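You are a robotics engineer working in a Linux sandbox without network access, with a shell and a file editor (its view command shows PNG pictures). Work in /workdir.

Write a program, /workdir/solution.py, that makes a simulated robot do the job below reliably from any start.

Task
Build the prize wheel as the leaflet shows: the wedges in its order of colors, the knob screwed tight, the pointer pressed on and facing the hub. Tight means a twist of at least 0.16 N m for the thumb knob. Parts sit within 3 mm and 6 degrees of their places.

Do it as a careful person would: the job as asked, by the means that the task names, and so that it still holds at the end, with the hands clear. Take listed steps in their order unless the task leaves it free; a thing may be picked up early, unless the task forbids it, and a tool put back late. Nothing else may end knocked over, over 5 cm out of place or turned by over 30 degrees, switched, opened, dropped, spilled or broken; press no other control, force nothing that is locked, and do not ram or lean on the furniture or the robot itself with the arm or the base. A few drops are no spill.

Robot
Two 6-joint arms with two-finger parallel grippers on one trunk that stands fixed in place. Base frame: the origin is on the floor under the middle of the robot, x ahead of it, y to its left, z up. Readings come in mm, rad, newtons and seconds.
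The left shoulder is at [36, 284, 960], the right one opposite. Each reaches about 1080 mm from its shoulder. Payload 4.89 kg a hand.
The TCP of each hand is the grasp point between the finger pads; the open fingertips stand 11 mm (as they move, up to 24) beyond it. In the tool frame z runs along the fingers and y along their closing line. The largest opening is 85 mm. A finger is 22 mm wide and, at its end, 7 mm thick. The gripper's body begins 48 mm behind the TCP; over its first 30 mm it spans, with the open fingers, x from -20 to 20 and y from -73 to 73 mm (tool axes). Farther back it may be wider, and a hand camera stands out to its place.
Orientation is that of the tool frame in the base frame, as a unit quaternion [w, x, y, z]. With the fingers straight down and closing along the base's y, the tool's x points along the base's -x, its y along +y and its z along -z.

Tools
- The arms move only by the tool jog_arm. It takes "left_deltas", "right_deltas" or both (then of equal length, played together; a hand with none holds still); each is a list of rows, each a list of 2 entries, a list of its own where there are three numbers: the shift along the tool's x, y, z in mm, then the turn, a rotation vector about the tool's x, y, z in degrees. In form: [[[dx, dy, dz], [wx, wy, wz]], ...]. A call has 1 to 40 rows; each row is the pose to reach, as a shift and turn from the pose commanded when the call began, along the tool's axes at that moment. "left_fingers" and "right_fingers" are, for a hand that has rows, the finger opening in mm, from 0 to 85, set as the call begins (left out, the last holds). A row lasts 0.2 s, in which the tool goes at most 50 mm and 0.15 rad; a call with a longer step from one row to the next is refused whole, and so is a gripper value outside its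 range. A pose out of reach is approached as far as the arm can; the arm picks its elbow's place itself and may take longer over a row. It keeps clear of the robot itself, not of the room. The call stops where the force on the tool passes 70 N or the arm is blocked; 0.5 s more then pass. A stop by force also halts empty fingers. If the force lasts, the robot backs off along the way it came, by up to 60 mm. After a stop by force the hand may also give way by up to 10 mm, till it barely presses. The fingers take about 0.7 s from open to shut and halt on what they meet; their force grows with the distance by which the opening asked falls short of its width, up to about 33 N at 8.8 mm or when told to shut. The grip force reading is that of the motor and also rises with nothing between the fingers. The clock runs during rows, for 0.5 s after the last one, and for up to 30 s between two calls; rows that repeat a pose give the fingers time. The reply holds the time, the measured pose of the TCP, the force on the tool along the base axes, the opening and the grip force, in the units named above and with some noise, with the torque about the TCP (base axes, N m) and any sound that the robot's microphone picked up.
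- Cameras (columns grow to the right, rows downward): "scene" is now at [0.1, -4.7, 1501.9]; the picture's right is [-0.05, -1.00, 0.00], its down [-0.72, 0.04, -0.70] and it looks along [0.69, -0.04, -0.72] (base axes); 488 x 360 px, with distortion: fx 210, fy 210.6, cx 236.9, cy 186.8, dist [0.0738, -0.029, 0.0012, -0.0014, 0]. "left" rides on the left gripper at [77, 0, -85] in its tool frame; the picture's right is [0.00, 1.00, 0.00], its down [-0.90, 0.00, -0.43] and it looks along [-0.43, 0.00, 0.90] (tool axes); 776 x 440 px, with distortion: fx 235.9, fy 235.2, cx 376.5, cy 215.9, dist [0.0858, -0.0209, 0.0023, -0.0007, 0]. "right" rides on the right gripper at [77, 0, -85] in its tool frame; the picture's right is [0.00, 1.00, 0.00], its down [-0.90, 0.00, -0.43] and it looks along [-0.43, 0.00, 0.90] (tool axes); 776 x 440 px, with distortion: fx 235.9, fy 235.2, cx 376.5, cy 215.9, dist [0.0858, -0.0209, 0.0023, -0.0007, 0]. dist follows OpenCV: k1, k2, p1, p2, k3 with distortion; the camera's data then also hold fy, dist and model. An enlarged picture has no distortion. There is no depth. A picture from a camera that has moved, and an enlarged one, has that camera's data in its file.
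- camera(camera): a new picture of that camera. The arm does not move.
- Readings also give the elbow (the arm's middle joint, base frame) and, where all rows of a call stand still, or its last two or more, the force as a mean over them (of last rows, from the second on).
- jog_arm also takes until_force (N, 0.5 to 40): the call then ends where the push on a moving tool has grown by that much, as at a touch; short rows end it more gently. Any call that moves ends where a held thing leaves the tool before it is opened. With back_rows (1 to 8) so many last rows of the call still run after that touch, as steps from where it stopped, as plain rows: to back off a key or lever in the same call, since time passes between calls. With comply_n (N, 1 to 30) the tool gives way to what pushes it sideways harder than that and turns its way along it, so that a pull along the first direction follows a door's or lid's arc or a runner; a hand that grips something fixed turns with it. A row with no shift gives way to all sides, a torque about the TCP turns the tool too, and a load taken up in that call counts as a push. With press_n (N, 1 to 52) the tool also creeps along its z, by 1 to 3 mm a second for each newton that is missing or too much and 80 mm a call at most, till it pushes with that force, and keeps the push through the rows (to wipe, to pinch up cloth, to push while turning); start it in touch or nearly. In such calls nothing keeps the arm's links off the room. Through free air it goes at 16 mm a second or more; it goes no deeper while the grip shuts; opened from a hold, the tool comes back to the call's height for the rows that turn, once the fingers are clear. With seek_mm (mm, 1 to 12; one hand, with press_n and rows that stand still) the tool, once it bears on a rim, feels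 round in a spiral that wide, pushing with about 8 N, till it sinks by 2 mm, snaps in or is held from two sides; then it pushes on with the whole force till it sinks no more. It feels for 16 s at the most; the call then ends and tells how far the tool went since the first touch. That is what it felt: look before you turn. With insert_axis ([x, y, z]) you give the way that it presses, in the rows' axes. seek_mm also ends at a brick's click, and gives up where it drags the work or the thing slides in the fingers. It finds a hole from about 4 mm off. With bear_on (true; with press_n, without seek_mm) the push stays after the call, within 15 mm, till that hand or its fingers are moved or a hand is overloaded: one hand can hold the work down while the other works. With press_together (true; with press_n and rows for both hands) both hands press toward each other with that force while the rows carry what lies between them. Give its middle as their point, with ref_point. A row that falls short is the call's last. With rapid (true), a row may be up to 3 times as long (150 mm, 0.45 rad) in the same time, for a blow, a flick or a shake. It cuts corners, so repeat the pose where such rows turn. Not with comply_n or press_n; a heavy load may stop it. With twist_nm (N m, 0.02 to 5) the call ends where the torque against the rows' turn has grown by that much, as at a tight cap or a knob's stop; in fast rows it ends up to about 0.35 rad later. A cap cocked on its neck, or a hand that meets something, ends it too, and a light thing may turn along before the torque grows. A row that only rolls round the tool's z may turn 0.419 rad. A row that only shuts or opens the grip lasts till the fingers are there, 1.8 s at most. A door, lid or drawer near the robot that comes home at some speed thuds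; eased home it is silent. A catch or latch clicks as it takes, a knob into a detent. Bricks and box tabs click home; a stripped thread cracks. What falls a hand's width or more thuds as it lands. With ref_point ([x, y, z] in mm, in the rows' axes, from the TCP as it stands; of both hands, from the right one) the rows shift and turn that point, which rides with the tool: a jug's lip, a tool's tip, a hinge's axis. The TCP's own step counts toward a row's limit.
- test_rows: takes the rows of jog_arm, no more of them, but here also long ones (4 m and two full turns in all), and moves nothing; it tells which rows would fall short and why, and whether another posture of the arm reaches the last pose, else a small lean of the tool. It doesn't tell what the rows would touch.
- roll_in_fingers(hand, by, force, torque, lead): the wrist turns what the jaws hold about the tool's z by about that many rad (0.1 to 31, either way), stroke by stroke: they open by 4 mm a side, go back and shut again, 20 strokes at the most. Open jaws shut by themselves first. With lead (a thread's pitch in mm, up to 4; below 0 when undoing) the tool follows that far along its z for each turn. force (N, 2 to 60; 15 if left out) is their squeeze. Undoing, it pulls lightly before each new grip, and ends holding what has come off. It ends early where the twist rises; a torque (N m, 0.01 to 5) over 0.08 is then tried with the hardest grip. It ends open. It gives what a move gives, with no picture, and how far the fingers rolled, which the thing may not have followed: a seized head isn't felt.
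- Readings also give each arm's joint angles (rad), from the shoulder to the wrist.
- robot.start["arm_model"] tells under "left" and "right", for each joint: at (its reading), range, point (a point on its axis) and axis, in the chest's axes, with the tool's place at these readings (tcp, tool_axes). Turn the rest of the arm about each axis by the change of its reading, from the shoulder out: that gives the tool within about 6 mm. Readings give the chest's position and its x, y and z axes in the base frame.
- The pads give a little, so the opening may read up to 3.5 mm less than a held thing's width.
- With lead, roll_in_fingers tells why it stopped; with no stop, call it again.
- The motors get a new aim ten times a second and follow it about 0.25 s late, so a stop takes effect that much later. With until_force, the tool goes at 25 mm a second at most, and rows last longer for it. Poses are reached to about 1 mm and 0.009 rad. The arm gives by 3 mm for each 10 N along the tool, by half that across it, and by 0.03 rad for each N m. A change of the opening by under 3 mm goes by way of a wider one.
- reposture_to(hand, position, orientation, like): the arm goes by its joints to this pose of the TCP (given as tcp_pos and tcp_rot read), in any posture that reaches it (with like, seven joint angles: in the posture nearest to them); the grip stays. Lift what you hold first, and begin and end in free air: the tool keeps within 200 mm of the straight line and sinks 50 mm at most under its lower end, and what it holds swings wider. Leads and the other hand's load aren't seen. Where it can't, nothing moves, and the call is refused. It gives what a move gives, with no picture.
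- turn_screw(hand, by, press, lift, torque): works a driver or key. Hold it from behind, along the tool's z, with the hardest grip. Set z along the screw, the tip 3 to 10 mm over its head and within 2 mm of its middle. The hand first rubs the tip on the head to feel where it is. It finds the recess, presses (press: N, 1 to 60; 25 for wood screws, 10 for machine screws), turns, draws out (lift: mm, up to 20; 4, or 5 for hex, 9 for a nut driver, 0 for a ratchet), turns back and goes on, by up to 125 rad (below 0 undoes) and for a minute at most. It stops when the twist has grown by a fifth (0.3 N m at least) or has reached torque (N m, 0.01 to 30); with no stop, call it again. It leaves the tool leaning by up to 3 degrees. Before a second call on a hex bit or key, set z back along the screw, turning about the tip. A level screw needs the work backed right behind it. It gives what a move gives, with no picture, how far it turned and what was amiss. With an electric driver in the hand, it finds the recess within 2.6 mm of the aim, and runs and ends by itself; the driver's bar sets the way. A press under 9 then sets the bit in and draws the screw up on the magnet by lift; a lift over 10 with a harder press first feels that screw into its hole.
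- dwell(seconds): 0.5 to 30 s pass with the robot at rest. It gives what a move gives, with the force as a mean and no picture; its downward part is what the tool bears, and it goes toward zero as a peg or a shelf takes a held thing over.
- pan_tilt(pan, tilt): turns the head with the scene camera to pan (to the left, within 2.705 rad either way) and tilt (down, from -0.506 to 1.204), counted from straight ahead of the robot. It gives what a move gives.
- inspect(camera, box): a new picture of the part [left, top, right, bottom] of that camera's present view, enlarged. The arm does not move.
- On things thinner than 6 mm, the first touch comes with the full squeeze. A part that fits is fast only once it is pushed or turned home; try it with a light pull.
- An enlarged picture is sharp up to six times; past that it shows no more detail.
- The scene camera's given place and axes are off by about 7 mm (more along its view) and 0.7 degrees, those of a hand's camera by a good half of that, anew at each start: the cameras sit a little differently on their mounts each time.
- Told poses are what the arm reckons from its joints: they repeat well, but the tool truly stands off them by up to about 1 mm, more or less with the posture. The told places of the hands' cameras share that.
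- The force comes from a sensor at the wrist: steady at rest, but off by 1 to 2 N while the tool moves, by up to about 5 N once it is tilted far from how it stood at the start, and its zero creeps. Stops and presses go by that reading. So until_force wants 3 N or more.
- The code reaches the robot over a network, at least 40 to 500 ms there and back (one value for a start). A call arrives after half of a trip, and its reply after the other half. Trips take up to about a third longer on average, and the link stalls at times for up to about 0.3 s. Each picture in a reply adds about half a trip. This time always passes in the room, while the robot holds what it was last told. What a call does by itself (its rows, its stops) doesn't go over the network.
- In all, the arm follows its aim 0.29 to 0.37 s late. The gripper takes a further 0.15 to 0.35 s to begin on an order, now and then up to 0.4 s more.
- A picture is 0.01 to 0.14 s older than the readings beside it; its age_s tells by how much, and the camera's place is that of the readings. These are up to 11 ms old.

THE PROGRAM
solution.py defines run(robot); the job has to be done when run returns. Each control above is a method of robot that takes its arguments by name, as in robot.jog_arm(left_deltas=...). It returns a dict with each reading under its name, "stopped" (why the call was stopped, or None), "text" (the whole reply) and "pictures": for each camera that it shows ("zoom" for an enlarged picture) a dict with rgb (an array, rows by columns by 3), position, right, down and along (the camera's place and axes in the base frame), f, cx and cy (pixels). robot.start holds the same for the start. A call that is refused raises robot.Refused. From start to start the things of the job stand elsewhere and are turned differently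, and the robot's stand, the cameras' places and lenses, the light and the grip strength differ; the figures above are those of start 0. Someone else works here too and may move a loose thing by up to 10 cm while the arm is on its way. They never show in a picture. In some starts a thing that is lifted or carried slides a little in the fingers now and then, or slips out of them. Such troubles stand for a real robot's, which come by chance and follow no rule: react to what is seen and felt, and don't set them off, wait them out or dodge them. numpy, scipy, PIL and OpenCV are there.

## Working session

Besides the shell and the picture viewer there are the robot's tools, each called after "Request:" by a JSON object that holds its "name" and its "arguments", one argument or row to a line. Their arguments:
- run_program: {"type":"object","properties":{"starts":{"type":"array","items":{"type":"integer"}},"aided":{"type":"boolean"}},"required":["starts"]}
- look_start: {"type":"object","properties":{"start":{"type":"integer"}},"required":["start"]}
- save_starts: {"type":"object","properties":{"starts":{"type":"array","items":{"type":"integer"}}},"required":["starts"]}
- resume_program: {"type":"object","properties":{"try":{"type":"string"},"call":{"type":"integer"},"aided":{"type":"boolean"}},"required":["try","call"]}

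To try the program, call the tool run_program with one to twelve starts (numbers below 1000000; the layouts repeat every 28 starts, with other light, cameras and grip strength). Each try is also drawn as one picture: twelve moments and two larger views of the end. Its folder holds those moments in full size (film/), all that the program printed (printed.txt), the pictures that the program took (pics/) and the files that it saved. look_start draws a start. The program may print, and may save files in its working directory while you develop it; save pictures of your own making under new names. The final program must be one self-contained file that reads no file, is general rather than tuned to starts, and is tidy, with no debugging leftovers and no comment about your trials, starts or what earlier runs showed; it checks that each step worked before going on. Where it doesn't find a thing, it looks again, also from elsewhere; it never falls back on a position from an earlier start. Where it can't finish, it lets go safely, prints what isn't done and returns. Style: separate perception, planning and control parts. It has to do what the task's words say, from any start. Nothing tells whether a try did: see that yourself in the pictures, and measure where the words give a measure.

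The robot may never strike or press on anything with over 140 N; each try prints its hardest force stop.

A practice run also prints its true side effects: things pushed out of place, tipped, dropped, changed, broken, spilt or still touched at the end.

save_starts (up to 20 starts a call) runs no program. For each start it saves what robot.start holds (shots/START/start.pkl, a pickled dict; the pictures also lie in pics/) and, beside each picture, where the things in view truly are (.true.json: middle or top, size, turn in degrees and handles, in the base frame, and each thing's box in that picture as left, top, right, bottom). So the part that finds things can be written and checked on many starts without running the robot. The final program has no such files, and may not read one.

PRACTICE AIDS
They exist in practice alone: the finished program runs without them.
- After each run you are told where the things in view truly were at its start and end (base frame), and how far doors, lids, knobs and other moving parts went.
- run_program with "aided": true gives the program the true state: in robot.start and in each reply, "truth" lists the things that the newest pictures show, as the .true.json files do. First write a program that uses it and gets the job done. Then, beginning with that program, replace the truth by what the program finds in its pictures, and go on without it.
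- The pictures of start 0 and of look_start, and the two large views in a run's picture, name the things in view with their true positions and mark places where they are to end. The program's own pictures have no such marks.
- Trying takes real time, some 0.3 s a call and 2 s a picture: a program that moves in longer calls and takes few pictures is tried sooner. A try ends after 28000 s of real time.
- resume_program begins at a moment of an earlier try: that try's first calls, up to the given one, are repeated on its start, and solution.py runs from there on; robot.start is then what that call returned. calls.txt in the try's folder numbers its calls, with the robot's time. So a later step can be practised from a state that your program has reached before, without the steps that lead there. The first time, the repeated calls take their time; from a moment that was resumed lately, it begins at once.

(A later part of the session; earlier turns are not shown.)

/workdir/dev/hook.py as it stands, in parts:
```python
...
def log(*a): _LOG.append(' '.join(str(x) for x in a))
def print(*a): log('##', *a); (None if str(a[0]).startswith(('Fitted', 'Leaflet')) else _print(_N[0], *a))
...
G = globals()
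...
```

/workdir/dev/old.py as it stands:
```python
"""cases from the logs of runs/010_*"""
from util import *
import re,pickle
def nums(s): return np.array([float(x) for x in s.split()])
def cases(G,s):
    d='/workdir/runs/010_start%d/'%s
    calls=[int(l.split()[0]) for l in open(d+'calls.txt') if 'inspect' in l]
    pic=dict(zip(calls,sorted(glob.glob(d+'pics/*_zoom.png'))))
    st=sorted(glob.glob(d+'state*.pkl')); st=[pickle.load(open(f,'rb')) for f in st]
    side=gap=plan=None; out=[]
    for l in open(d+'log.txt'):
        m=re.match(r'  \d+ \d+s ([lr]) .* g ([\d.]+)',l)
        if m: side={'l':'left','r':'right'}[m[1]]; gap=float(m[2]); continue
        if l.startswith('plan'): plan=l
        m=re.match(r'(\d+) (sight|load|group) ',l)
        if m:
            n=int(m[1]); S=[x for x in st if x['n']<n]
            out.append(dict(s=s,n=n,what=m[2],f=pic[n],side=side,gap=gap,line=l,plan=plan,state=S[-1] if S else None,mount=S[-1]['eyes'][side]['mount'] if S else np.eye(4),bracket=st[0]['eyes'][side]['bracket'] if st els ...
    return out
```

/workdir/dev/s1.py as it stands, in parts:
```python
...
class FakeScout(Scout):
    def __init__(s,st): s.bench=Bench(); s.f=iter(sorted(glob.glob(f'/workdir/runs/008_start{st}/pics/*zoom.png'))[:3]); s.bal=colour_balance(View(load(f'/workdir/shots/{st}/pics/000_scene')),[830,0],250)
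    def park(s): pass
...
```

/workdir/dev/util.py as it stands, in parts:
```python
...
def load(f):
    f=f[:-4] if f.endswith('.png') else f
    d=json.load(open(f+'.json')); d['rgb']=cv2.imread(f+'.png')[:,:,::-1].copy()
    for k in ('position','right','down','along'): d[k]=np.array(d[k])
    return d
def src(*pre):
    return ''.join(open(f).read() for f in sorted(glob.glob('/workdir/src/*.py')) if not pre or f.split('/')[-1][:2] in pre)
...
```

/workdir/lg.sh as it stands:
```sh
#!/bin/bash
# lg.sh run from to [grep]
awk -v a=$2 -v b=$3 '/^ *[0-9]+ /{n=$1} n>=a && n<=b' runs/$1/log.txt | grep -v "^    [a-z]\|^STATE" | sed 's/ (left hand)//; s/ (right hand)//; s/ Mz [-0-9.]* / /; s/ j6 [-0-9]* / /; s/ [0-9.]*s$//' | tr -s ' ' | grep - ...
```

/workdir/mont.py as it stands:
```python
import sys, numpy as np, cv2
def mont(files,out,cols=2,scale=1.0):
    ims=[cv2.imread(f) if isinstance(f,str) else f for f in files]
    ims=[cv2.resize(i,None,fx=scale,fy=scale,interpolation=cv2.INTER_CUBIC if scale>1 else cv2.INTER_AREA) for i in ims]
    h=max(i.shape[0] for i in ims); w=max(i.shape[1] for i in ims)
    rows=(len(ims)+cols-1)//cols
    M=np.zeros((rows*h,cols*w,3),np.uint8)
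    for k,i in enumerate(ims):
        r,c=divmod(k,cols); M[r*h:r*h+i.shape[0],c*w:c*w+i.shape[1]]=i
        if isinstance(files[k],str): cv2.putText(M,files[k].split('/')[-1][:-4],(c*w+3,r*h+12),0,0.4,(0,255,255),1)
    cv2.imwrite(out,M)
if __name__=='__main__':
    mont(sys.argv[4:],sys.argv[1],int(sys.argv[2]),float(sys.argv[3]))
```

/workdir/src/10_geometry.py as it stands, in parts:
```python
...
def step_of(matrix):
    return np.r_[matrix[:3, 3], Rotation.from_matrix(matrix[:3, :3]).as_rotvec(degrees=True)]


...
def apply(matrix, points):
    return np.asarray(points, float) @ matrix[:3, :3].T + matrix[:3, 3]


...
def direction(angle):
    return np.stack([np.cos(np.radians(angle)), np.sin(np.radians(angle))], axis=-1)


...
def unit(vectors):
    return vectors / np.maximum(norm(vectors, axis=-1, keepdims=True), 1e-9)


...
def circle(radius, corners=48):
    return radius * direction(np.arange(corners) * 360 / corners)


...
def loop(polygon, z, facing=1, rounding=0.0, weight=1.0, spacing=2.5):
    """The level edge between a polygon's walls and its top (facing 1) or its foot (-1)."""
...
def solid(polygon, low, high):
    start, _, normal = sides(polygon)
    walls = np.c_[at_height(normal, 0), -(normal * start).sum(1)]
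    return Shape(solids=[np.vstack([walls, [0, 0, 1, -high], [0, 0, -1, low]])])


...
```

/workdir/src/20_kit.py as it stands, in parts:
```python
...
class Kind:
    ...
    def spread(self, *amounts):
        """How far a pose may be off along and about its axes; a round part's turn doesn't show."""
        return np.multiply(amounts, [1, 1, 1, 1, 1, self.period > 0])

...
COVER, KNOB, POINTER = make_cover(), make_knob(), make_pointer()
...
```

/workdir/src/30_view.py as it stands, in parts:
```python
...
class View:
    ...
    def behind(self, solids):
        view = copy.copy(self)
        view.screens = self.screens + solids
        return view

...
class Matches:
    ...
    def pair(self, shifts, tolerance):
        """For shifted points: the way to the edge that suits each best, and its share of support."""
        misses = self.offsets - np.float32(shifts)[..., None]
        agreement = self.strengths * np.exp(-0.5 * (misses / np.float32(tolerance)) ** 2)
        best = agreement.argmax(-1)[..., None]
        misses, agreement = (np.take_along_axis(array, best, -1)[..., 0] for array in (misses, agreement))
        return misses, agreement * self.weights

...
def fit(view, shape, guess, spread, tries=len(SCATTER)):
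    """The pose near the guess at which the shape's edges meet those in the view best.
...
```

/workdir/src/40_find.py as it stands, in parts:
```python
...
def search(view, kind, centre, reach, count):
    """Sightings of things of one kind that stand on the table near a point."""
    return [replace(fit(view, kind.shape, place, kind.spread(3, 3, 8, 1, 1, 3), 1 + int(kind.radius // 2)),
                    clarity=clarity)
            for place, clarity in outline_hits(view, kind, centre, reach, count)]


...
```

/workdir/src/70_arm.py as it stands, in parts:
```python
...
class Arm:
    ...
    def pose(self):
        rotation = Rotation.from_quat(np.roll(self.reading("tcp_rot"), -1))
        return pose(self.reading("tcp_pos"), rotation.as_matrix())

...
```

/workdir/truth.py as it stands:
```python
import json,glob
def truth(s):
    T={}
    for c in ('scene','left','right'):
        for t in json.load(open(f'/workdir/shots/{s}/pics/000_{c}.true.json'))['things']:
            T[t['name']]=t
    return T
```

```bash
cd /workdir && ./lg.sh 012_start3 448 470 "plan|sight|load|group|left [-0-9]|is_on|##|seek"; echo; ./lg.sh 012_start27 545 590 "plan|sight|load|group|left [-0-9]|is_on|##|seek|snap|pop"; ls runs/012_start3/o45* runs/012_start27/o56*
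```

```text
449 sight pointer [ 888.2 -192.4 759.9] y-88.2 t0.1 sup 0.79 col 0.03 moved [-27.7 5.4 19.9 -0. -0.1 -88.2] free [-0.7 0.2 -0.4] 0.82 err [-0.6 -0.4 -0.1 0.1 -0.1 -0.2] tilt 0
plan pointer right lean -25 head 180 cost 33 [881.8 55.3 760.1] y91.4 t0.0
451 sight pointer [ 887.9 -192.3 759.9] y-88.3 t0.1 sup 0.86 col 0.05 moved [-0.1 -0.3 0. -0. 0.1 -0. ] free [-0.1 0.1 -0. ] 0.86 err [-0.7 -0.7 -0.1 0.1 0. -0.3] tilt 0
 left -0.6
458 load [ 0.1 1.5 -2. 0.2 0.1 -0.6] sup 0.88
459 group stand [884.7 -68.3 739.8] y91.9 t0.1 sup 0.29 moved [-0. 0.3] 0.6 err [ -0.7 -0.9 -0.2 0.2 -0. -179.1] tilt 0
## Trouble with the pointer: the stand or the wheel has moved
is_on pointer False [ 0.2 1.2 35.5 0.1 0.3 -0.7]
 left -1.9
464 sight pointer [873.7 134.6 739.5] y60.3 t0.1 sup 0.78 col 0.05 moved [-0.5 -0.3 1.4 0.2 0. 0.3] free [-1.1 -0. -0.2] 0.81 err [-0.5 0.3 -0.5 -0. 0. -0.7] tilt 0
470 group stand [884.8 -68.7 739.9] y-88.8 t0.0 sup 0.59 moved [-20.7 39.1] 179.9 err [-0.3 -0.8 -0.1 0. -0. 0.2] tilt 0

547 sight pointer [742.5 -77.4 739.8] y-30.0 t0.2 sup 0.87 col 0.02 moved [-0.6 0.8 -0.1 0.1 0. 0. ] free [-0.2 0.1 -0.5] 0.90 err [ 0.7 0.5 -0.2 0.1 -0.2 -0. ] tilt 0
plan pointer right lean 0 head 180 cost 3 [720.4 91.3 759.8] y172.8 t0.1
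552 sight pointer [740.2 -75.8 739.6] y-30.0 t0.2 sup 0.86 col 0.04 moved [-2.9 0.2 -0.2 0. 0.4 0.1] free [-0.1 0.1 0.5] 0.88 err [-2.2 0.7 -0.4 0.1 0.2 0. ] tilt 0
 left -0.0
559 load [ 2.9 -0.3 -0.6 0.1 -0.3 0.1] sup 0.87
560 group stand [839.2 76.3 740.6] y172.6 t0.0 sup 0.43 moved [-4.3 0.5] -0.2 err [ -4. 0.4 0.6 0. -0.1 179.6] tilt 0
## Trouble with the pointer: the stand or the wheel has moved
is_on pointer False [ 2.6 0. 37.4 0.3 -0.1 0.2]
 left -0.7
565 sight pointer [742.4 -78.8 739.5] y179.7 t0.1 sup 0.86 col 0.04 moved [-0.4 0.2 0.2 -0.1 -0.2 -0.1] free [-0.6 0. -0.6] 0.89 err [ 0.6 -2.2 -0.5 0. -0.1 -0.3] tilt 0
572 group stand [882.9 70.5 740.3] y172.8 t0.1 sup 0.64 moved [5.2 6.9] 0.2 err [ 40.1 -0.1 0.3 -0.1 0.1 179.8] tilt 0
573 group disc [843.2 75.5 770.2] y-3.4 t0.1 sup 0.59 moved [-39.7 5. ] -0.2 err [ 0.2 0.5 0.2 0.1 -0.1 -0.4] tilt 0
576 sight pointer [742.6 -78.7 739.7] y-179.9 t0.1 sup 0.77 col 0.02 moved [ -1. 1.7 -0.3 0. 0.1 -179.9] free [-2.6 -0. 0.3] 0.84 err [ 0.4 -2.3 -0.3 -0.1 0. 0.1] tilt 0
plan pointer left lean 0 head 180 cost 1 [720.2 91. 760. ] y172.8 t0.1
579 sight pointer [744.3 -80. 739.4] y179.8 t0.1 sup 0.87 col 0.04 moved [-1.7 1.3 -0.2 0.1 0. -0.3] free [-0.6 0.1 -0. ] 0.90 err [-1.3 -1. -0.6 0. 0.1 -0.2] tilt 0
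 left -0.5
585 load [ 0.1 -2.1 -0. -0. 0.5 -0.3] sup 0.89
586 group stand [847.7 74. 739.9] y172.3 t0.1 sup 0.42 moved [ 4.4 -1.6] -0.6 err [ 4.7 -0.9 -0.1 -0.1 -0. 179.3] tilt 0
## Trouble with the pointer: the stand or the wheel has moved
is_on pointer False [ 0.6 -2.2 38. -0.1 0.2 -0.1]
 left -0.5
runs/012_start27/o560_group.jpg
runs/012_start27/o565_pointer.jpg
runs/012_start3/o451_pointer.jpg
runs/012_start3/o458_load.jpg
runs/012_start3/o459_group.jpg
```

```bash
cd /workdir && python3 - <<'E'
import glob,re,numpy as np,collections
np.set_printoptions(precision=1,suppress=True,linewidth=200)
D=collections.defaultdict(list)
for f in sorted(glob.glob('runs/012_*/log.txt')):
    n=0
    for l in open(f):
        m=re.match(r' *(\d+) ',l)
        if m: n=int(m.group(1))
        m=re.match(r'is_on (.*) (True|False) \[(.*)\]',l)
        if m:
            v=np.array(m.group(3).split(),float); k=m.group(1).split()[-1]
            if v[2]<12: D[k].append((f[9:-8],n,m.group(2),v))
for k,L in D.items():
    V=np.array([x[3] for x in L]); xy=np.hypot(V[:,0],V[:,1]); t=np.hypot(V[:,3],V[:,4])
    print(k,len(L),'xy',np.percentile(xy,[50,90,100]),'z',np.percentile(V[:,2],[0,10,50,90,100]),'tilt',np.percentile(t,[50,90,100]),'yaw',np.percentile(abs(V[:,5]),[50,90,100]))
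    for x,a,b in zip(L,xy,t):
        if a>1.5 or b>0.8 or k=='knob': print('    ',x)
E
./lg.sh 012_start0 60 90 "plan|sight|load|group|left [-0-9]|is_on|##|seek"; echo;  ./lg.sh 012_start27 50 100 "plan|sight|load|group|left [-0-9]|is_on|##|seek"
```

```text
collar 9 xy [0.3 0.5 0.6] z [0.1 0.1 0.3 1.  2.8] tilt [0.1 0.2 0.2] yaw [0. 0. 0.]
disc 10 xy [0.6 2.  2.9] z [-0.7  0.   0.2  0.6  0.9] tilt [0.1 0.2 0.4] yaw [0.3 1.1 1.1]
     ('start0', 76, 'False', array([-1.7,  2.3, -0.7, -0. , -0. , -0.9]))
     ('start17', 79, 'True', array([ 0.9,  1.7,  0.9, -0.4,  0. , -0.5]))
wedge 64 xy [0.6 0.9 2.5] z [-1.1 -0.7 -0.3  0.2  1.6] tilt [0.1 0.2 3.5] yaw [0.1 0.4 1. ]
     ('start11', 256, 'True', array([ 0.3,  2.5,  1.6,  3.1,  1.6, -1. ]))
cover 11 xy [0.4 7.6 8.5] z [-10.3  -9.2   0.    0.6   1.8] tilt [0.1 4.8 4.9] yaw [0.  0.1 0.1]
     ('start11', 308, 'False', array([-0.2,  0.9,  1.8,  3.5, -2.3,  0.1]))
     ('start11', 326, 'False', array([  8.1,  -2.5, -10.3,   4.4,  -1.8,   0.1]))
     ('start11', 335, 'False', array([ 7.1, -2.1, -9.2,  4.7, -1.5,  0.1]))
     ('start11', 350, 'False', array([ 7.4, -1.9, -9.2,  4.6, -1.4,  0.1]))
knob 12 xy [2.4 3.5 3.7] z [4.7 4.8 5.8 6.7 6.8] tilt [0.8 1.1 1.7] yaw [0.3 0.7 0.8]
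     ('start0', 292, 'True', array([ 0.8,  0.3,  6. ,  0.5, -0. ,  0.2]))
     ('start17', 268, 'False', array([ 2.6, -1.2,  5.9, -0.8,  0.7, -0.8]))
     ('start17', 299, 'False', array([ 2.9,  1.9,  4.8, -0.3,  0.4,  0.2]))
     ('start17', 335, 'False', array([ 2.9,  1.6,  5. , -0.3,  0.6,  0.4]))
     ('start17', 372, 'False', array([ 2.9,  1.8,  5. , -0.4,  0.6,  0.4]))
     ('start17', 408, 'False', array([ 3. ,  2.1,  4.7, -0.2,  0.4,  0.1]))
     ('start17', 446, 'False', array([ 2.9,  1.9,  4.8, -0.3,  0.4,  0.2]))
     ('start20', 285, 'True', array([ 1.4,  0.3,  6.6,  0.9,  0.6, -0. ]))
     ('start24', 325, 'True', array([0.8, 0.2, 6.8, 0.8, 0.6, 0.3]))
     ('start27', 409, 'True', array([ 0.6, -0.3,  6.7, -0.2,  0.8,  0.5]))
     ('start3', 276, 'True', array([ 1.9,  0.1,  5.6, -1.4, -0.9, -0.7]))
     ('start9', 318, 'True', array([ 0.4,  0. ,  6.6, -0.4,  1. , -0.7]))
pointer 24 xy [0.9 1.6 2.6] z [-1.1 -0.6 -0.3  0.3  0.3] tilt [0.1 0.2 0.2] yaw [0.3 1.  1.1]
     ('start9', 488, 'True', array([ 0.4, -1.6, -0.1, -0.1, -0.1, -0.2]))
     ('start9', 488, 'True', array([ 0.4, -1.6, -0.1, -0.1, -0.1, -0.2]))
     ('start9', 499, 'False', array([ 1. , -2.4,  0. , -0.1,  0.1, -0.5]))
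     ('start9', 520, 'True', array([ 0.8, -2.1,  0. , -0.1,  0.2, -0.5]))
61 sight disc [778.8 230.6 739.8] y44.2 t0.1 sup 0.87 col 0.10 moved [ 0. 0. -0.2 0.1 -0. 0. ] free [-0. 0.1 -0. ] 0.87 err [ 1. 1.3 -0.2 0.1 -0. 0.2] tilt 0
 left -0.1
67 load [ 0.1 1.4 -0.2 0. 0.2 0.1] sup 0.79
69 load [-0.1 -0.3 0.3 -0. -0. -0.1] sup 0.81
 left 15.6
 72 182s l n8 press=8 seek=3 [752.7 -36.6 805. ] F [ 7.5 -6.1 4. ] g 39.9 32.9 
 left -0.7
76 sight disc [753.3 -35.7 769.9] y2.3 t0.0 sup 0.83 col 0.10 moved [-0.1 0.4 -0. 0.6 0.8 0.1] free [-0. 0. 0.] 0.83 err [ 0.3 1.3 -0.1 0. 0. 0.3] tilt 0
is_on disc False [-1.7 2.3 -0.7 -0. -0. -0.9]
## Trouble with the disc: it doesn't sit right
84 group stand [753.1 -37.4 740.7] y-86.6 t0.0 sup 0.77 moved [-0.5 -0.9] -0.1 err [ 0.4 -0.8 0.7 -0. 0. 0.4] tilt 0
86 sight disc [752.7 -37. 770.8] y2.3 t0.1 sup 0.90 col 0.10 moved [-0.6 -1.3 30.8 0.1 -0.1 2.3] free [ 0.5 0.2 -0. ] 0.93 err [-0.3 0. 0.8 0.1 -0.1 0.3] tilt 0
is_on disc True [-0.4 0.5 0.1 0.1 -0.1 -1.1]
is_on disc True [-0.4 0.5 0.1 0.1 -0.1 -1.1]
## Fitted: disc
plan yellow wedge right lean 0 head -30 cost 0 [809.4 23.6 776.7] y47.3 t0.0
88 sight yellow wedge [ 635.7 -474.7 740. ] y8.3 t0.1 sup 0.92 col 0.13 moved [-0.8 -1.4 -0. 0.1 0.1 -0.2] free [-0. 0.3 0.7] 0.94 err [-0.5 0. -0. 0.1 0.1 0.3] tilt 0
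 left 0.1

50 load [ 0.6 1.1 4.1 0.4 -0.5 0. ] sup 0.93
51 group stand [846. 75.5 740.2] y-7.2 t0.2 sup 0.89 moved [8.3 6.4] 0.4 err [ 0.7 1.2 0.2 -0.2 -0. -0.2] tilt 0
53 load [ 0.2 -0.4 -0. -0.3 0.1 -0. ] sup 0.95
54 group stand [845.9 75.3 740. ] y-7.2 t0.1 sup 0.86 moved [-0.1 -0.2] 0.0 err [ 0.7 1. -0. -0.1 -0. -0.2] tilt 0
56 load [ 0. 0.2 -0.1 0.1 -0. 0. ] sup 0.92
57 group stand [845.9 75.3 740.1] y-7.2 t0.2 sup 0.86 moved [-0. -0.1] 0.0 err [ 0.6 0.9 0.1 -0.2 -0. -0.2] tilt 0
 left 2.6
 60 134s l n8 press=8 seek=3 [844. 74.8 781.5] F [ 0.2 0.8 -0.6] g 48.5 35.4 row 8: it sank and bears again, or is held from two sides
 left 3.0
 62 141s l n8 press=8 seek=3 [843.3 75.6 781.4] F [0.3 1.7 0.2] g 48.5 35.4 row 8: it sank and bears again, or is held from two sides
 left 2.9
65 load [-0.1 0.3 0.1 -0.2 0.3 -0. ] sup 0.94
66 group stand [844.2 76.1 739.9] y-7.2 t0.1 sup 0.88 moved [-1.6 0.9] 0.0 err [ 0. 0.7 -0.1 -0.1 -0. -0.2] tilt 0
 left 3.1
 69 156s l n8 press=8 seek=3 [842.8 75.7 781.1] F [0.2 0.7 1. ] g 48.5 35.8 row 8: it sank and bears again, or is held from two sides
 left 2.8
 71 164s l n8 press=8 seek=3 [843.1 75.5 781.1] F [ 0. 0.5 -0.2] g 48.5 35.0 row 8: it sank and bears again, or is held from two sides
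 left 2.7
74 load [ 0.2 -0.3 0.1 -0. -0.1 0. ] sup 0.95
75 group stand [843.6 75.8 740.1] y-7.2 t0.2 sup 0.87 moved [-0.7 -0.3] -0.0 err [ 0.4 0.4 0.1 -0.2 -0. -0.2] tilt 0
 left 2.9
 78 179s l n8 press=8 seek=3 [842.3 75.5 781.3] F [1.8 1. 0.1] g 48.5 35.7 row 8: it sank and bears again, or is held from two sides
 left 2.9
 80 191s l n8 press=8 seek=3 [842.5 75.2 781.3] F [ 1.3 1. -0.1] g 48.5 36.0 row 8: it sank and bears again, or is held from two sides
 left 2.8
## Trouble with the collar: it doesn't go down to its seat
is_on collar False [ 0.4 -0.3 2.8 0.1 -0.2 0. ]
 left 3.0
86 sight collar [848.4 242.9 740.2] y-60.2 t0.1 sup 0.94 col 0.02 moved [-0.3 0. -2.7 -0.1 0. -0. ] free [ 0. -0.3 -0.3] 0.95 err [-0.6 0.8 0.2 -0. -0.1 -0. ] tilt 0
93 group stand [843.5 75.2 740.5] y-7.2 t0.0 sup 0.87 moved [5.6 6.1] 0.4 err [ 0.3 0.8 0.5 -0. -0. -0.2] tilt 0
95 sight collar [848.6 242.3 739.8] y0.0 t0.0 sup 0.88 col 0.03 moved [ 0.1 7.8 -0.2 0. 0. 0. ] free [-1.8 -0.1 -1.3] 0.91 err [ 0.6 0.3 -0.2 0. 0. 0. ] tilt 0
plan collar left lean 0 head 15 cost 0 [843.5 75.2 760.5] y-37.2 t0.0
97 sight collar [848.5 242.5 740. ] y0.0 t0.0 sup 0.94 col 0.04 moved [-0.2 0.2 0.3 -0. -0. 0. ] free [-0. -0.5 -0.1] 0.94 err [ 0.5 0.5 0. -0. -0. -0. ] tilt 0
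 left -0.1
```

```bash
cd /workdir && ./lg.sh 012_start27 40 52; for s in 0 11 17 20 24 3 9; do grep -m1 " load " runs/012_start$s/log.txt; done; grep -h " load " runs/012_*/log.txt | python3 -c "
import sys,re,numpy as np
np.set_printoptions(precision=1,suppress=True,linewidth=200)
V=np.array([re.search(r'\[(.*)\]',l).group(1).split() for l in sys.stdin],float)
print(len(V)); print(V[(abs(V[:,2])>2)|(np.linalg.norm(V[:,3:],axis=1)>2.5)])"
```

```text
 41 106s l n15 fingers=66.0 [753.6 550.2 794.3] F [ 0.4 1. -0.4] g 66.3 0.0 
42 sight collar [748.7 564.2 740.2] y-14.1 t0.0 sup 0.94 col 0.12 moved [-7.4 12. 0.2 -0. -0. 0. ] free [ 0.1 -0.5 -0.2] 0.94 err [ 0.7 0.3 0.2 -0. -0. -0. ] tilt 0
plan collar left lean 0 head 30 cost 0 [837.7 69.1 760. ] y-52.7 t0.0
 43 108s l n3 [748.8 563.9 795.4] F [ 0.4 0.8 -0.2] g 66.3 0.1 
44 sight collar [749. 564.1 740.2] y-14.1 t0.0 sup 0.94 col 0.10 moved [ 0.3 0. 0. -0. -0. 0. ] free [ 0.1 -0.4 -0.1] 0.95 err [ 0.9 0.4 0.2 -0. -0. -0. ] tilt 0
 45 109s l n3 [749.4 563.9 776.8] F [ 0.3 1.4 -0.6] g 66.3 0.0 
 46 111s l n4 until=5.0 [749.5 564. 762.7] F [ 1.1 0.4 -0.4] g 66.3 0.0 
 left 0.1
 47 113s l n1 fingers=0.0 [749.5 564. 762.7] F [ 1.4 0.3 -0.4] g 48.5 36.7 
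 48 114s l n3 until=10 [749.3 563.9 774.7] F [ 0.3 0.8 -0.7] g 48.5 36.6 
 49 118s l n17 [838.2 68.6 856.2] F [ 0. 0.8 -1. ] g 48.5 35.8 
50 load [ 0.6 1.1 4.1 0.4 -0.5 0. ] sup 0.93
51 group stand [846. 75.5 740.2] y-7.2 t0.2 sup 0.89 moved [8.3 6.4] 0.4 err [ 0.7 1.2 0.2 -0.2 -0. -0.2] tilt 0
 52 121s l n3 [845.6 75.8 852.7] F [ 0.3 0.6 -1.1] g 48.5 36.3 
48 load [ 0.1  0.5 -0.1  0.2 -0.5  0. ] sup 0.94
48 load [ 1.3 -0.6 -0.6  0.2 -0.4  0. ] sup 0.95
48 load [-0.8  1.7 -0.4  0.7 -0.9 -0. ] sup 0.92
66 load [ 1.3  0.1 -0.5 -0.  -0.7 -0. ] sup 0.91
48 load [ 0.6 -0.3 -0.7  0.  -0.4  0. ] sup 0.93
48 load [-0.5  1.1 -0.2  0.4 -0.4 -0. ] sup 0.93
48 load [-0.1  0.9 -0.3  0.1 -0.6 -0. ] sup 0.97
218
[[ 0.1 -0.1  1.4 -1.5 -2.3  0.6]
 [-0.4 -0.1 -3.5  0.6  3.3  0.2]
 [ 1.2 -1.1  0.5 -1.  -1.5  1.9]
 [ 2.2  1.7  0.3  1.4 -2.4 -1.7]
 [ 1.4  0.7 -3.1 -0.4 -1.4 -0.1]
 [ 0.6  1.1  4.1  0.4 -0.5  0. ]
 [ 0.5  1.4 -0.4  1.1 -1.1  2.3]
 [ 0.2 -1.6 -0.8 -1.8 -1.6 -0.8]]
```

```bash
cd /workdir && for s in 0 17 20 24 27 3 9; do echo "-- $s"; awk '/plan knob/{f=1} /plan pointer/{f=0} f' runs/012_start$s/log.txt | grep -E "plan|sight knob|load|left [-0-9]|seek|twist of" | sed 's/ (left hand)//; s/ (right hand)//; s/ Mz [-0-9.]* / /; s/ j6 [-0-9]* / /; s/ [0-9.]*s$//; s/ col [-0-9.]* / /; s/ free .* err/ err/; s/moved \[[^]]*\]//' | tr -s ' ' | cut -c1-130 | head -17; done
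```

```text
-- 0
plan knob left lean 0 head -22 cost 0 [753.9 -36.5 804.2] y3.4 t0.2
276 sight knob [643.9 449.2 739.3] y30.0 t0.0 sup 0.91 err [ 0.5 1.1 -0.7 0. 0. -0. ] tilt 0
 left 0.5
282 load [ 0.7 -0.2 -1.4 -0.1 0.1 -0.2] sup 0.85
285 load [-0.2 0.1 0.3 0.2 0.6 -0.1] sup 0.85
 left -1.6
291 sight knob [753.9 -36.1 810.4] y3.6 t0.6 sup 0.87 err [ 1. 0.8 -1.6 0.6 0. -0.4] tilt 0
plan knob right lean 0 head 158 cost -52 [753.9 -36.1 810.4] y93.6 t0.6
297 sight knob [752.5 -37.2 812. ] y3.5 t1.3 sup 0.91 err [-0.6 -0.2 -0. -0.1 -1.3 -0.5] tilt 0
 left 0.3
347 sight knob [751.7 -37.8 804.8] y20.4 t0.9 sup 0.90 err [-0.5 -0.6 -0.2 0.8 -0.3 -0.6] tilt 0
plan knob right lean 0 head 158 cost -60 [751.7 -37.8 804.8] y65.4 t0.9
350 sight knob [751.4 -37.4 805. ] y21.0 t1.0 sup 0.90 err [-0.7 -0.1 -0. -0. -1. -0. ] tilt 0
 left -0.1
## The knob took a twist of 0.54 N m
372 sight knob [751.7 -37.4 804.8] y3.6 t1.6 sup 0.92 err [-0.3 -0.4 -0.2 -0.3 -1.6 -0.4] tilt 0
-- 17
plan knob left lean 20 head -22 cost 24 [915.3 -78.8 803.9] y-0.3 t0.2
250 sight knob [906.6 112.5 739.4] y8.3 t0.1 sup 0.83 err [ 1.5 -0.7 -0.6 0. 0.1 0.3] tilt 0
 left -0.4
256 load [1. 1.5 0.4 0.6 1.8 1.6] sup 0.86
259 load [ 0.3 -0.1 -0.6 -0.4 -0. -0.7] sup 0.90
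 left 2.7
 263 518s l n8 press=8 seek=3 [912.4 -78.9 847.6] F [-1. -0.5 0.9] g 31.6 42.3 row 8: it sank and bears again, or is held from two
 left -0.6
267 sight knob [919.6 -80.9 810.3] y-1.1 t1.1 sup 0.85 err [ 2.6 -0.9 -1.7 -0.9 0.7 -0.1] tilt 0
279 sight knob NONE 1.0s [ 572.6 -623.8 740. ] y0.0 t0.0 err [-334.9 -549.7 -72. 0. 0. 1. ] tilt 0
281 sight knob NONE 1.0s [ 632.6 -623.8 740. ] y0.0 t0.0 err [-274.9 -548.6 -72. 0. 0. 1. ] tilt 0
283 sight knob NONE 1.1s [ 721.8 -538.4 740. ] y0.0 t0.0 err [-187.2 -461.7 -72. 0. 0. 1. ] tilt 0
285 sight knob NONE 1.1s [ 721.8 -348.4 740. ] y0.0 t0.0 err [-190.5 -271.7 -72. 0. 0. 1. ] tilt 0
287 sight knob NONE 1.1s [ 721.8 -158.4 740. ] y0.0 t0.0 err [-193.8 -81.8 -72. 0. 0. 1. ] tilt 0
290 sight knob NONE 1.1s [721.8 31.6 740. ] y0.0 t0.0 err [-197.1 108.2 -72. 0. 0. 1. ] tilt 0
292 sight knob NONE 1.1s [721.8 221.6 740. ] y0.0 t0.0 err [-200.5 298.2 -72. 0. 0. 1. ] tilt 0
295 sight knob NONE 0.8s [ 911.8 -538.4 740. ] y0.0 t0.0 err [ 2.8 -458.4 -72. 0. 0. 1. ] tilt 0
-- 20
plan knob left lean 20 head -22 cost 21 [ 877.3 -106.7 804.9] y-2.1 t0.1
269 sight knob [668.3 368.6 739.3] y16.5 t0.1 sup 0.85 err [ 0.2 -0.4 -0.7 0. 0.1 0.5] tilt 0
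 left -0.4
275 load [ 0.8 0.6 0.2 0.7 1.3 -0.1] sup 0.88
278 load [ 0.1 -0.7 -0.1 -0.1 -0. -0.2] sup 0.86
 left -0.4
284 sight knob [ 877.4 -106.2 811.3] y-2.1 t1.1 sup 0.87 err [ 0.4 -0.2 -0.7 0.9 0.7 -0.1] tilt 0
plan knob right lean 0 head 158 cost -52 [ 877.4 -106.2 811.3] y87.9 t1.1
289 sight knob [ 876.9 -106.6 811.5] y-2.7 t0.6 sup 0.94 err [-0. -0.6 -0.5 -0.4 -0.5 -0.7] tilt 0
 left -0.6
339 sight knob [ 877.1 -106.7 804.2] y11.9 t0.8 sup 0.90 err [-0. -0.7 -0.8 0.8 0. -1.1] tilt 0
plan knob right lean 0 head 158 cost -60 [ 877.1 -106.7 804.2] y56.9 t0.8
342 sight knob [ 876.8 -107. 804. ] y12.3 t0.3 sup 0.90 err [-0.4 -0.9 -1. -0. -0.3 -0.7] tilt 0
 left 0.1
## The knob took a twist of 0.47 N m
362 sight knob [ 876.9 -106.9 804.3] y-2.6 t0.9 sup 0.92 err [-0.1 -0.9 -0.7 -0.2 -0.9 -0.6] tilt 0
-- 24
plan knob left lean 0 head -22 cost 1 [845.8 147.1 804.2] y-3.0 t0.1
309 sight knob [693.2 185.2 739.7] y-5.4 t0.0 sup 0.93 err [ 1.2 0.3 -0.3 -0. 0. -0.4] tilt 0
 left 0.0
315 load [ 1.4 0. -0.6 -0.1 0.2 -0.2] sup 0.89
318 load [-0. -0. 0.1 -0.2 0.1 -0.2] sup 0.88
 left -0.8
324 sight knob [846. 146.9 811.2] y-2.7 t1.0 sup 0.92 err [ 1. -0.1 -0.8 0.8 0.6 0.3] tilt 0
plan knob left lean 0 head 158 cost -60 [846. 146.9 811.2] y42.3 t1.0
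328 sight knob [845.2 146.8 811.3] y-2.7 t0.7 sup 0.93 err [ 0.2 -0.2 -0.7 -0.5 -0.5 0.3] tilt 0
 left -0.3
372 sight knob [845.7 146.6 803.9] y9.9 t0.8 sup 0.84 err [ 0.6 -0.5 -1.1 0.8 -0.1 -1.1] tilt 0
plan knob left lean 0 head 112 cost -52 [845.7 146.6 803.9] y99.9 t0.8
375 sight knob [845.7 147.1 803.4] y10.7 t1.0 sup 0.92 err [ 0.7 -0. -1.6 -0.6 -0.9 -0.3] tilt 0
 left 0.3
## The knob took a twist of 0.32 N m
398 sight knob [845.9 147. 803.6] y-3.1 t1.8 sup 0.92 err [ 0.9 0.1 -1.4 -1.1 -1.4 -0.1] tilt 0
-- 27
plan knob left lean 0 head -22 cost 0 [843.6 75. 804. ] y-7.2 t0.1
389 sight knob [794.7 441.6 739.8] y32.2 t0.0 sup 0.92 err [ 0.9 0.1 -0.2 -0. 0. 0.2] tilt 0
plan knob left lean 0 head -22 cost 0 [843.6 75. 804. ] y-7.2 t0.1
391 sight knob [794.4 441.8 739.7] y32.2 t0.0 sup 0.93 err [ 0.8 0.5 -0.3 0. 0. 0.2] tilt 0
 left -0.2
397 load [ 0.7 0.2 -0.3 -0.1 -0.1 -0.2] sup 0.85
400 load [-0.4 0.2 -0.7 0.1 0.6 -0.1] sup 0.86
 left 1.8
 404 774s l n8 press=8 seek=3 [843.6 74.4 846.1] F [-0.3 1. 0.2] g 31.7 36.7 row 8: it sank and bears again, or is held from two s
 left -1.5
408 sight knob [843.6 75.2 811.7] y-6.7 t0.8 sup 0.89 err [ 0.6 0.2 -0.3 -0. 0.8 0.3] tilt 0
plan knob left lean 0 head 158 cost -61 [843.6 75.2 811.7] y38.3 t0.8
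412 sight knob [843.5 75.7 811.8] y-6.8 t0.3 sup 0.90 err [ 0.4 0.8 -0.2 -0.1 -0.2 0.2] tilt 0
 left 0.5
456 sight knob [843.5 75.8 804.4] y0.4 t1.8 sup 0.86 err [ 0.5 0.8 -0.6 1.7 -0.4 -0.6] tilt 0
plan knob left lean 0 head 112 cost -48 [843.5 75.8 804.4] y90.4 t1.8
459 sight knob [843.8 76. 804. ] y0.4 t0.7 sup 0.89 err [ 0.8 1. -1. -0.2 -0.7 -0.6] tilt 0
-- 3
plan knob left lean 15 head 22 cost 18 [885.8 -69.2 804.4] y-43.7 t0.1
260 sight knob [813.6 386.9 739.6] y-2.6 t0.0 sup 0.85 err [ 0.6 1. -0.4 -0. 0. 0.4] tilt 0
 left 1.0
266 load [ 0.3 1. -0. -0.1 0.8 0.1] sup 0.91
269 load [ 0. -0.1 -0. -0. 0. 0. ] sup 0.90
 left -0.4
275 sight knob [888.6 -69.2 810.3] y-44.4 t1.8 sup 0.85 err [ 2. 1.7 -1.7 -1.5 -0.9 -0.4] tilt 0
plan knob right lean 5 head 112 cost -13 [888.6 -69.2 810.3] y-134.4 t1.8
280 sight knob [885.5 -68.6 810.8] y-43.8 t0.9 sup 0.90 err [-0.7 -0.1 -1.2 -0.6 -0.6 0.2] tilt 0
 left 0.5
379 sight knob [885.9 -69.3 803.1] y-26.9 t1.9 sup 0.88 err [ 0.9 0.2 -1.9 -1.3 -1.5 -0.9] tilt 0
plan knob right lean 0 head -158 cost -53 [885.9 -69.3 803.1] y18.1 t1.9
382 sight knob [884.4 -68.8 804. ] y-25.7 t1.0 sup 0.87 err [-0.7 -0.1 -1. -0.4 -0.9 0.3] tilt 0
 left 0.2
## The knob took a twist of 0.36 N m
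409 sight knob [884.5 -68.7 803.7] y-44.5 t2.0 sup 0.86 err [-0.6 -0.2 -1.3 0.5 -1.9 -0.5] tilt 0
-- 9
plan knob left lean 5 head 22 cost 6 [900.2 81.6 804.5] y-45.1 t0.1
300 sight knob [827.6 551.1 739.6] y18.5 t0.0 sup 0.90 err [ 0.9 0.8 -0.4 -0. 0. -0.5] tilt 0
plan knob left lean 5 head 22 cost 6 [900.2 81.6 804.5] y-45.1 t0.1
302 sight knob [827.6 551.4 739.5] y18.5 t0.0 sup 0.91 err [ 1. 1.1 -0.5 -0. 0. -0.5] tilt 0
 left 0.1
308 load [-0.7 1.1 -0.4 0.2 -0.4 0.2] sup 0.89
311 load [ 0.2 -0.1 0. -0. -0.3 0.2] sup 0.91
 left -1.4
317 sight knob [900.4 81.5 811.1] y-45.7 t1.0 sup 0.90 err [-0.8 1.3 -0.9 -0.4 0.9 0.3] tilt 0
plan knob left lean 10 head 68 cost -12 [900.4 81.5 811.1] y-135.7 t1.0
320 sight knob [900.6 82. 810.9] y-45.7 t1.0 sup 0.89 err [-1. 1.8 -1.1 -0.9 0.3 0.3] tilt 0
 left -0.2
419 sight knob [899.3 82.9 803.8] y15.3 t1.6 sup 0.88 err [ 0.5 0.8 -1.2 0.5 1.5 0.3] tilt 0
plan knob left lean 15 head 22 cost -15 [899.3 82.9 803.8] y-119.7 t1.6
421 sight knob [900.1 83.8 803. ] y15.3 t0.6 sup 0.90 err [ 1.5 1.4 -2. -0. 0.6 0.3] tilt 0
 left 0.2
## The knob took a twist of 0.29 N m
```

```bash
cd /workdir && cat dev/f1.py | head -50; cat dev/util.py; ls runs/012_start17/pics | head -8; head -12 runs/012_start17/calls.txt | cut -c1-150; du -sh runs
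```

```text
from old import *
import time
exec(src('10','20','30','60'))
np.set_printoptions(precision=1,suppress=True,linewidth=200)
def hand_solids(gap):
    half, tip = gap / 2, fingertip(gap)
    finger = np.array([[0, -40], [18, -40], [14, -17], [9, 0], [0, 0]]) + [half, tip]
    links = np.array([[3, -80], [72, -72], [half + 24, tip - 42], [half + 3, tip - 38]])
    side = (solid(finger, -12, 12) + solid(links, -20, 20)).moved(pose(rotation=np.roll(np.eye(3), 1, axis=0)))
    return (side + side.moved(turn(z=180)) + solid(rectangle(74, 60), -120, -68))
KINDS={'wedge':WEDGE,'collar':COLLAR,'disc':DISC,'stand':STAND}
def draw(v,shape,place,txt=''):
    img=np.ascontiguousarray(v.image[:,:,::-1]).astype(np.uint8); m=Matches(v,shape,place,1)
    a=m.pair(np.zeros(len(m.points)),m.tolerance)[1]/m.weights
    for p,o in zip(m.pixels,a): cv2.circle(img,tuple(np.round(p*8).astype(int).tolist()),12,(255,255,0) if o>.5 else (255,0,255),-1,cv2.LINE_AA,3)
    cv2.putText(img,txt,(4,20),0,.7,(0,255,255),2); return img
def view_of(c):
    v=View(load(c['f']),c['mount']); br=c['bracket'] if c['bracket'] is not None else pose([77,0,-85],Rotation.from_matrix(np.column_stack([[0,1,0],[-.902,0,-.432],[-.432,0,.902]])).as_matrix())
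    tool=v.told@inv(br); return v.behind(hand_solids(c['gap']).moved(tool).solids),tool
if __name__=='__main__':
  out=[]
  for s in map(int,sys.argv[1].split(',')):
    for c in cases(globals(),s):
        if c['what']!='sight' or (s==0 and c['n']>40): continue
        l=c['line']; name=re.match(r'\d+ sight ([a-z ]+?) (\[|NONE)',l)[1]; kind=KINDS[name.split()[-1]]
        m=re.search(r'\[([^\]]+)\] y([-\d.]+) t([\d.]+)',l); P=upright(*nums(m[1]),float(m[2])); err=nums(re.search(r'err \[([^\]]+)\]',l)[1]); tilt=re.search(r'tilt (\S+)',l)[1]
        T=P@inv(motion(err*[1,1,1,0,0,1]))
        if len(sys.argv)>2 and ('%d/%d'%(s,c['n']) not in sys.argv[2:] if '/' in sys.argv[2] else 'NONE' not in l and norm(err)<4): continue
        v,tool=view_of(c)
        if c['state']:
            v=v.behind([pl@inv(p[0]) for n,p in c['state']['parts'].items() if (p[1] or n=='stand') and n!=name for pl in KINDS[n.split()[-1]].shape.solids])
        g=T@motion([2,-2,0,0,0,1]); t=time.time()
        r=fit(v,kind.shape,g,np.array([4,4,6,3,3,3*bool(kind.period)])); t=time.time()-t
        z=740 if T[2,3]<745 else {WEDGE:776,COLLAR:760,DISC:770}[kind]
        q=fit(v,kind.shape,r.standing_at(z,kind),np.array([1.5,1.5,0,0,0,2*bool(kind.period)]),40)
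        print(s,c['n'],name[:6],'z%.0f t%s'%(T[2,3],tilt),'old',err if 'NONE' not in l else None,'new',step_of(inv(T)@r.place),'%.2f'%r.support,'lev',step_of(inv(T)@q.place)[[0,1,5]],'%.2f %.2fs'%(q.support,t))
        out.append(draw(v,kind.shape,r.place,'%d %d'%(s,c['n'])))
  mont(out[:20],'/tmp/m.png',4,.5)
import json,glob,cv2,numpy as np,sys
sys.path.insert(0,'/workdir')
from mont import mont
from truth import truth
def load(f):
    f=f[:-4] if f.endswith('.png') else f
    d=json.load(open(f+'.json')); d['rgb']=cv2.imread(f+'.png')[:,:,::-1].copy()
    for k in ('position','right','down','along'): d[k]=np.array(d[k])
    return d
def src(*pre):
    return ''.join(open(f).read() for f in sorted(glob.glob('/workdir/src/*.py')) if not pre or f.split('/')[-1][:2] in pre)
def overlay(G,view,shape,place,img=None,s=2):
    if img is None: img=cv2.resize(view.image[:,:,::-1].astype(np.uint8),None,fx=s,fy=s,interpolation=cv2.INTER_CUBIC)
    m=G['match_edges'](view,shape,place,0.7)
    if len(m.points):
        px=view.project(G['apply'](place,m.points)); ok=m.found&(np.abs(m.misses(place))<max(1,.5*m.px_per_mm))
        for p,o in zip(px,ok): cv2.circle(img,tuple(np.round(((p+.5)*s-.5)*8).astype(int).tolist()),10,(255,255,0) if o else (255,0,255),-1,cv2.LINE_AA,3)
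    return img
000_left.json
000_left.png
000_right.json
000_right.png
000_scene.json
000_scene.png
004_zoom.json
004_zoom.png
1 3.0 s jog_arm
2 5.4 s jog_arm
3 5.7 s inspect
4 6.1 s inspect
5 6.6 s inspect
6 6.9 s inspect
7 28.4 s inspect
8 33.1 s jog_arm
9 33.4 s inspect
10 33.8 s inspect
11 38.7 s jog_arm
12 39.0 s inspect
1.1G	runs
```

```bash
cd /workdir && python3 dev/mont.py /tmp/m.png 3 0.6 runs/012_start17/o267_knob.jpg runs/012_start17/o259_load.jpg runs/012_start17/o250_knob.jpg runs/012_start24/o324_knob.jpg runs/012_start24/o318_load.jpg runs/012_start24/o309_knob.jpg 2>&1 || python3 mont.py
```

```text
python3.13: can't open file '/workdir/dev/mont.py': [Errno 2] No such file or directoryTraceback (most recent call last):
  File "/workdir/mont.py", line 13, in <module>
    mont(sys.argv[4:],sys.argv[1],int(sys.argv[2]),float(sys.argv[3]))
                      ~~~~~~~~^^^
IndexError: list index out of range
```

```bash
cd /workdir && python3 mont.py /tmp/m.png 3 0.7 runs/012_start17/o267_knob.jpg runs/012_start17/o259_load.jpg runs/012_start17/o250_knob.jpg runs/012_start24/o324_knob.jpg runs/012_start24/o318_load.jpg runs/012_start24/o309_knob.jpg
```

```text
(no output)
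```

View /tmp/m.png

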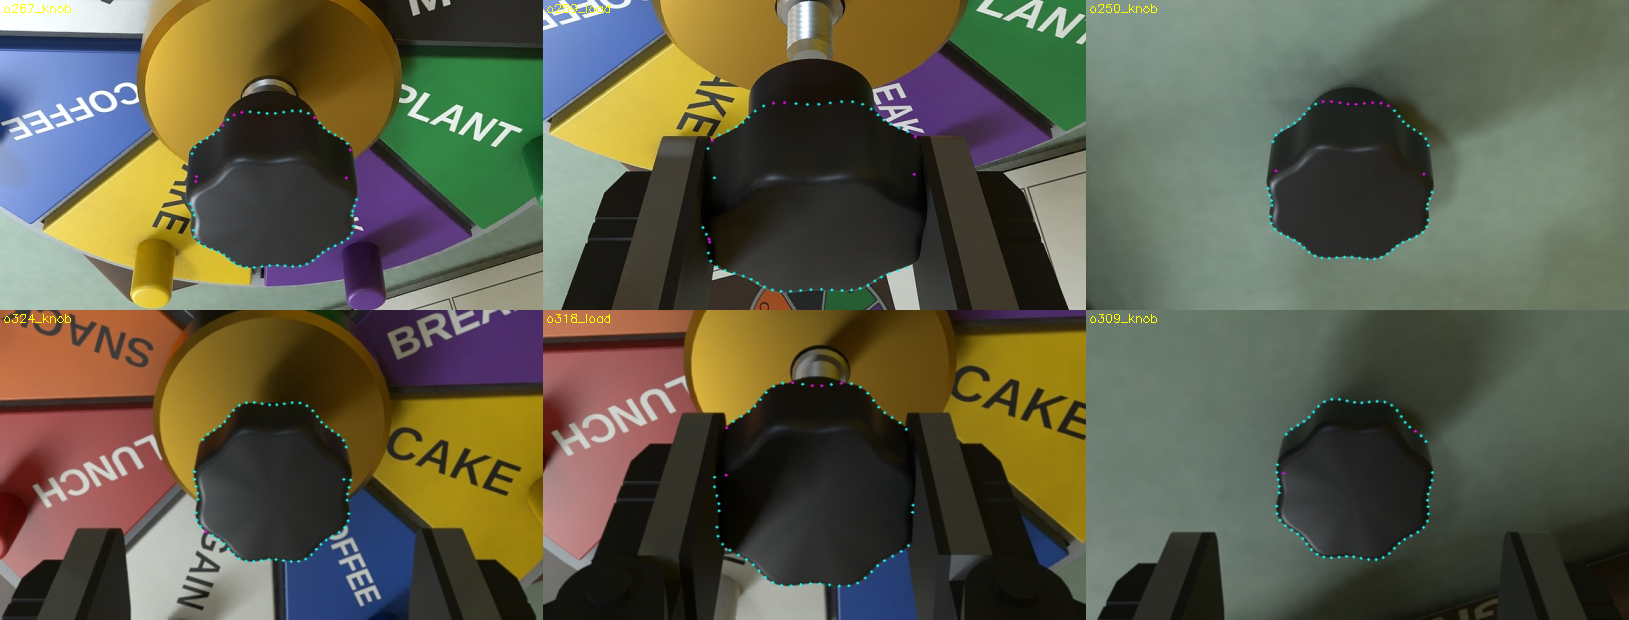

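```bash
cd /workdir && cat > dev/cs.py <<'E'
from util import *
import pickle,os,re,time
np.set_printoptions(precision=1,suppress=True,linewidth=200)
def cases(run):
    d='/workdir/runs/'+run
    ns=[int(l.split()[0]) for l in open(d+'/calls.txt') if 'inspect' in l]; fs=sorted(glob.glob(d+'/pics/*_zoom.png'),key=lambda f:int(os.path.basename(f).split('_')[0]))
    F=dict(zip(ns,fs))
    for c in pickle.load(open(d+'/cases.pkl','rb')):
        c['f']=F.get(c['n']); c['run']=run
        if c['f']: yield c
def view_of(G,c):
    return G['View'](load(c['f']),c['mount'],c['balance']).behind([np.float64(s) for s in c['screens']])
def draw(G,v,shape,place,txt=''):
    img=np.ascontiguousarray(v.image[:,:,::-1]).astype(np.uint8); m=G['Matches'](v,shape,place,1)
    a=m.pair(np.zeros(len(m.points)),m.tolerance)[1]/m.weights
    for p,o in zip(m.pixels,a): cv2.circle(img,tuple(np.round(p*8).astype(int).tolist()),12,(255,255,0) if o>.5 else (255,0,255),-1,cv2.LINE_AA,3)
    cv2.putText(img,txt,(4,20),0,.7,(0,255,255),2); return img
E
cat > dev/k1.py <<'E'
from cs import *
exec(src('10','20','30','40')); G=globals()
C=[c for s in (0,17,20,24,27,3,9) for c in cases('012_start%d'%s) if c['what']=='sight' and c['name']=='knob' and c['true'] and norm(c['true'][0][:3,3]-c['place'][:3,3])<15]
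print(len(C))
for c in C: c['v']=view_of(G,c)
def knob(r=15.9,a=.8,top=25.6,low=12,neck=11.5,foot=.5):
    angles = np.arange(64) * 360 / 64
    lobes = direction(angles) * (r + a * np.cos(np.radians(8 * angles)))[:, None]
    s=(loop(lobes, top, 1, 1.0) + loop(lobes, low, -1, 1.0, 0.6)+ solid(circle(15, 16), 12, 25))
    return s+loop(circle(neck,32),foot,-1,weight=.6) if neck else s
def ev(show=False,**k):
    sh=knob(**k); E=[]
    for c in C:
        T=c['true'][0]; r=fit(c['v'],sh,T,KNOB.spread(3,3,5,2.5,2.5,3),1); e=step_of(inv(T)@r.place)
        eye=c['v'].pose[:3,3]; ray=unit(apply(T,[0,0,20])-eye); d=(apply(r.place,[0,0,20])-apply(T,[0,0,20]))@ray
        E.append([d,norm(e[3:5]),r.support*100,np.degrees(np.arccos(-ray[2])),e[2]])
    E=np.array(E); hi=E[:,3]>40
    print(k,'depth %.2f+-%.2f'%(E[:,0].mean(),E[:,0].std()),'tilt %.2f'%E[:,1].mean(),'sup %.1f'%E[:,2].mean(),'| leaned',hi.sum(),E[hi].mean(0))
ev(neck=0)
for n in (10,10.5,11,11.5,12): ev(neck=n)
for r in (15.6,15.75): ev(r=r,neck=11)
E
cd dev && time python3 k1.py
```

```text
45
{'neck': 0} depth 1.30+-0.59 tilt 1.18 sup 89.6 | leaned 5 [ 1.5  1.7 87.  44.1 -0.7]
{'neck': 10} depth 1.19+-0.58 tilt 1.44 sup 88.1 | leaned 5 [ 0.9  2.5 86.3 44.1 -0.3]
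{'neck': 10.5} depth 1.39+-0.68 tilt 0.86 sup 86.9 | leaned 5 [ 1.9  1.1 85.8 44.1 -1. ]
{'neck': 11} depth 1.48+-0.78 tilt 1.02 sup 85.0 | leaned 5 [ 2.6  1.4 83.3 44.1 -1.5]
{'neck': 11.5} depth 1.36+-0.74 tilt 1.35 sup 83.8 | leaned 5 [ 2.3  1.6 79.4 44.1 -1.3]
{'neck': 12} depth 1.38+-0.61 tilt 1.01 sup 83.5 | leaned 5 [ 2.1  1.5 78.8 44.1 -1.2]
{'r': 15.6, 'neck': 11} depth -0.82+-1.01 tilt 1.43 sup 83.5 | leaned 5 [ 0.7  1.9 83.2 44.1 -0.2]
{'r': 15.75, 'neck': 11} depth 0.33+-0.93 tilt 1.20 sup 84.1 | leaned 5 [ 1.9  1.7 83.2 44.1 -1.1]
real	0m4.442s
user	0m4.083s
sys	0m0.446s
```

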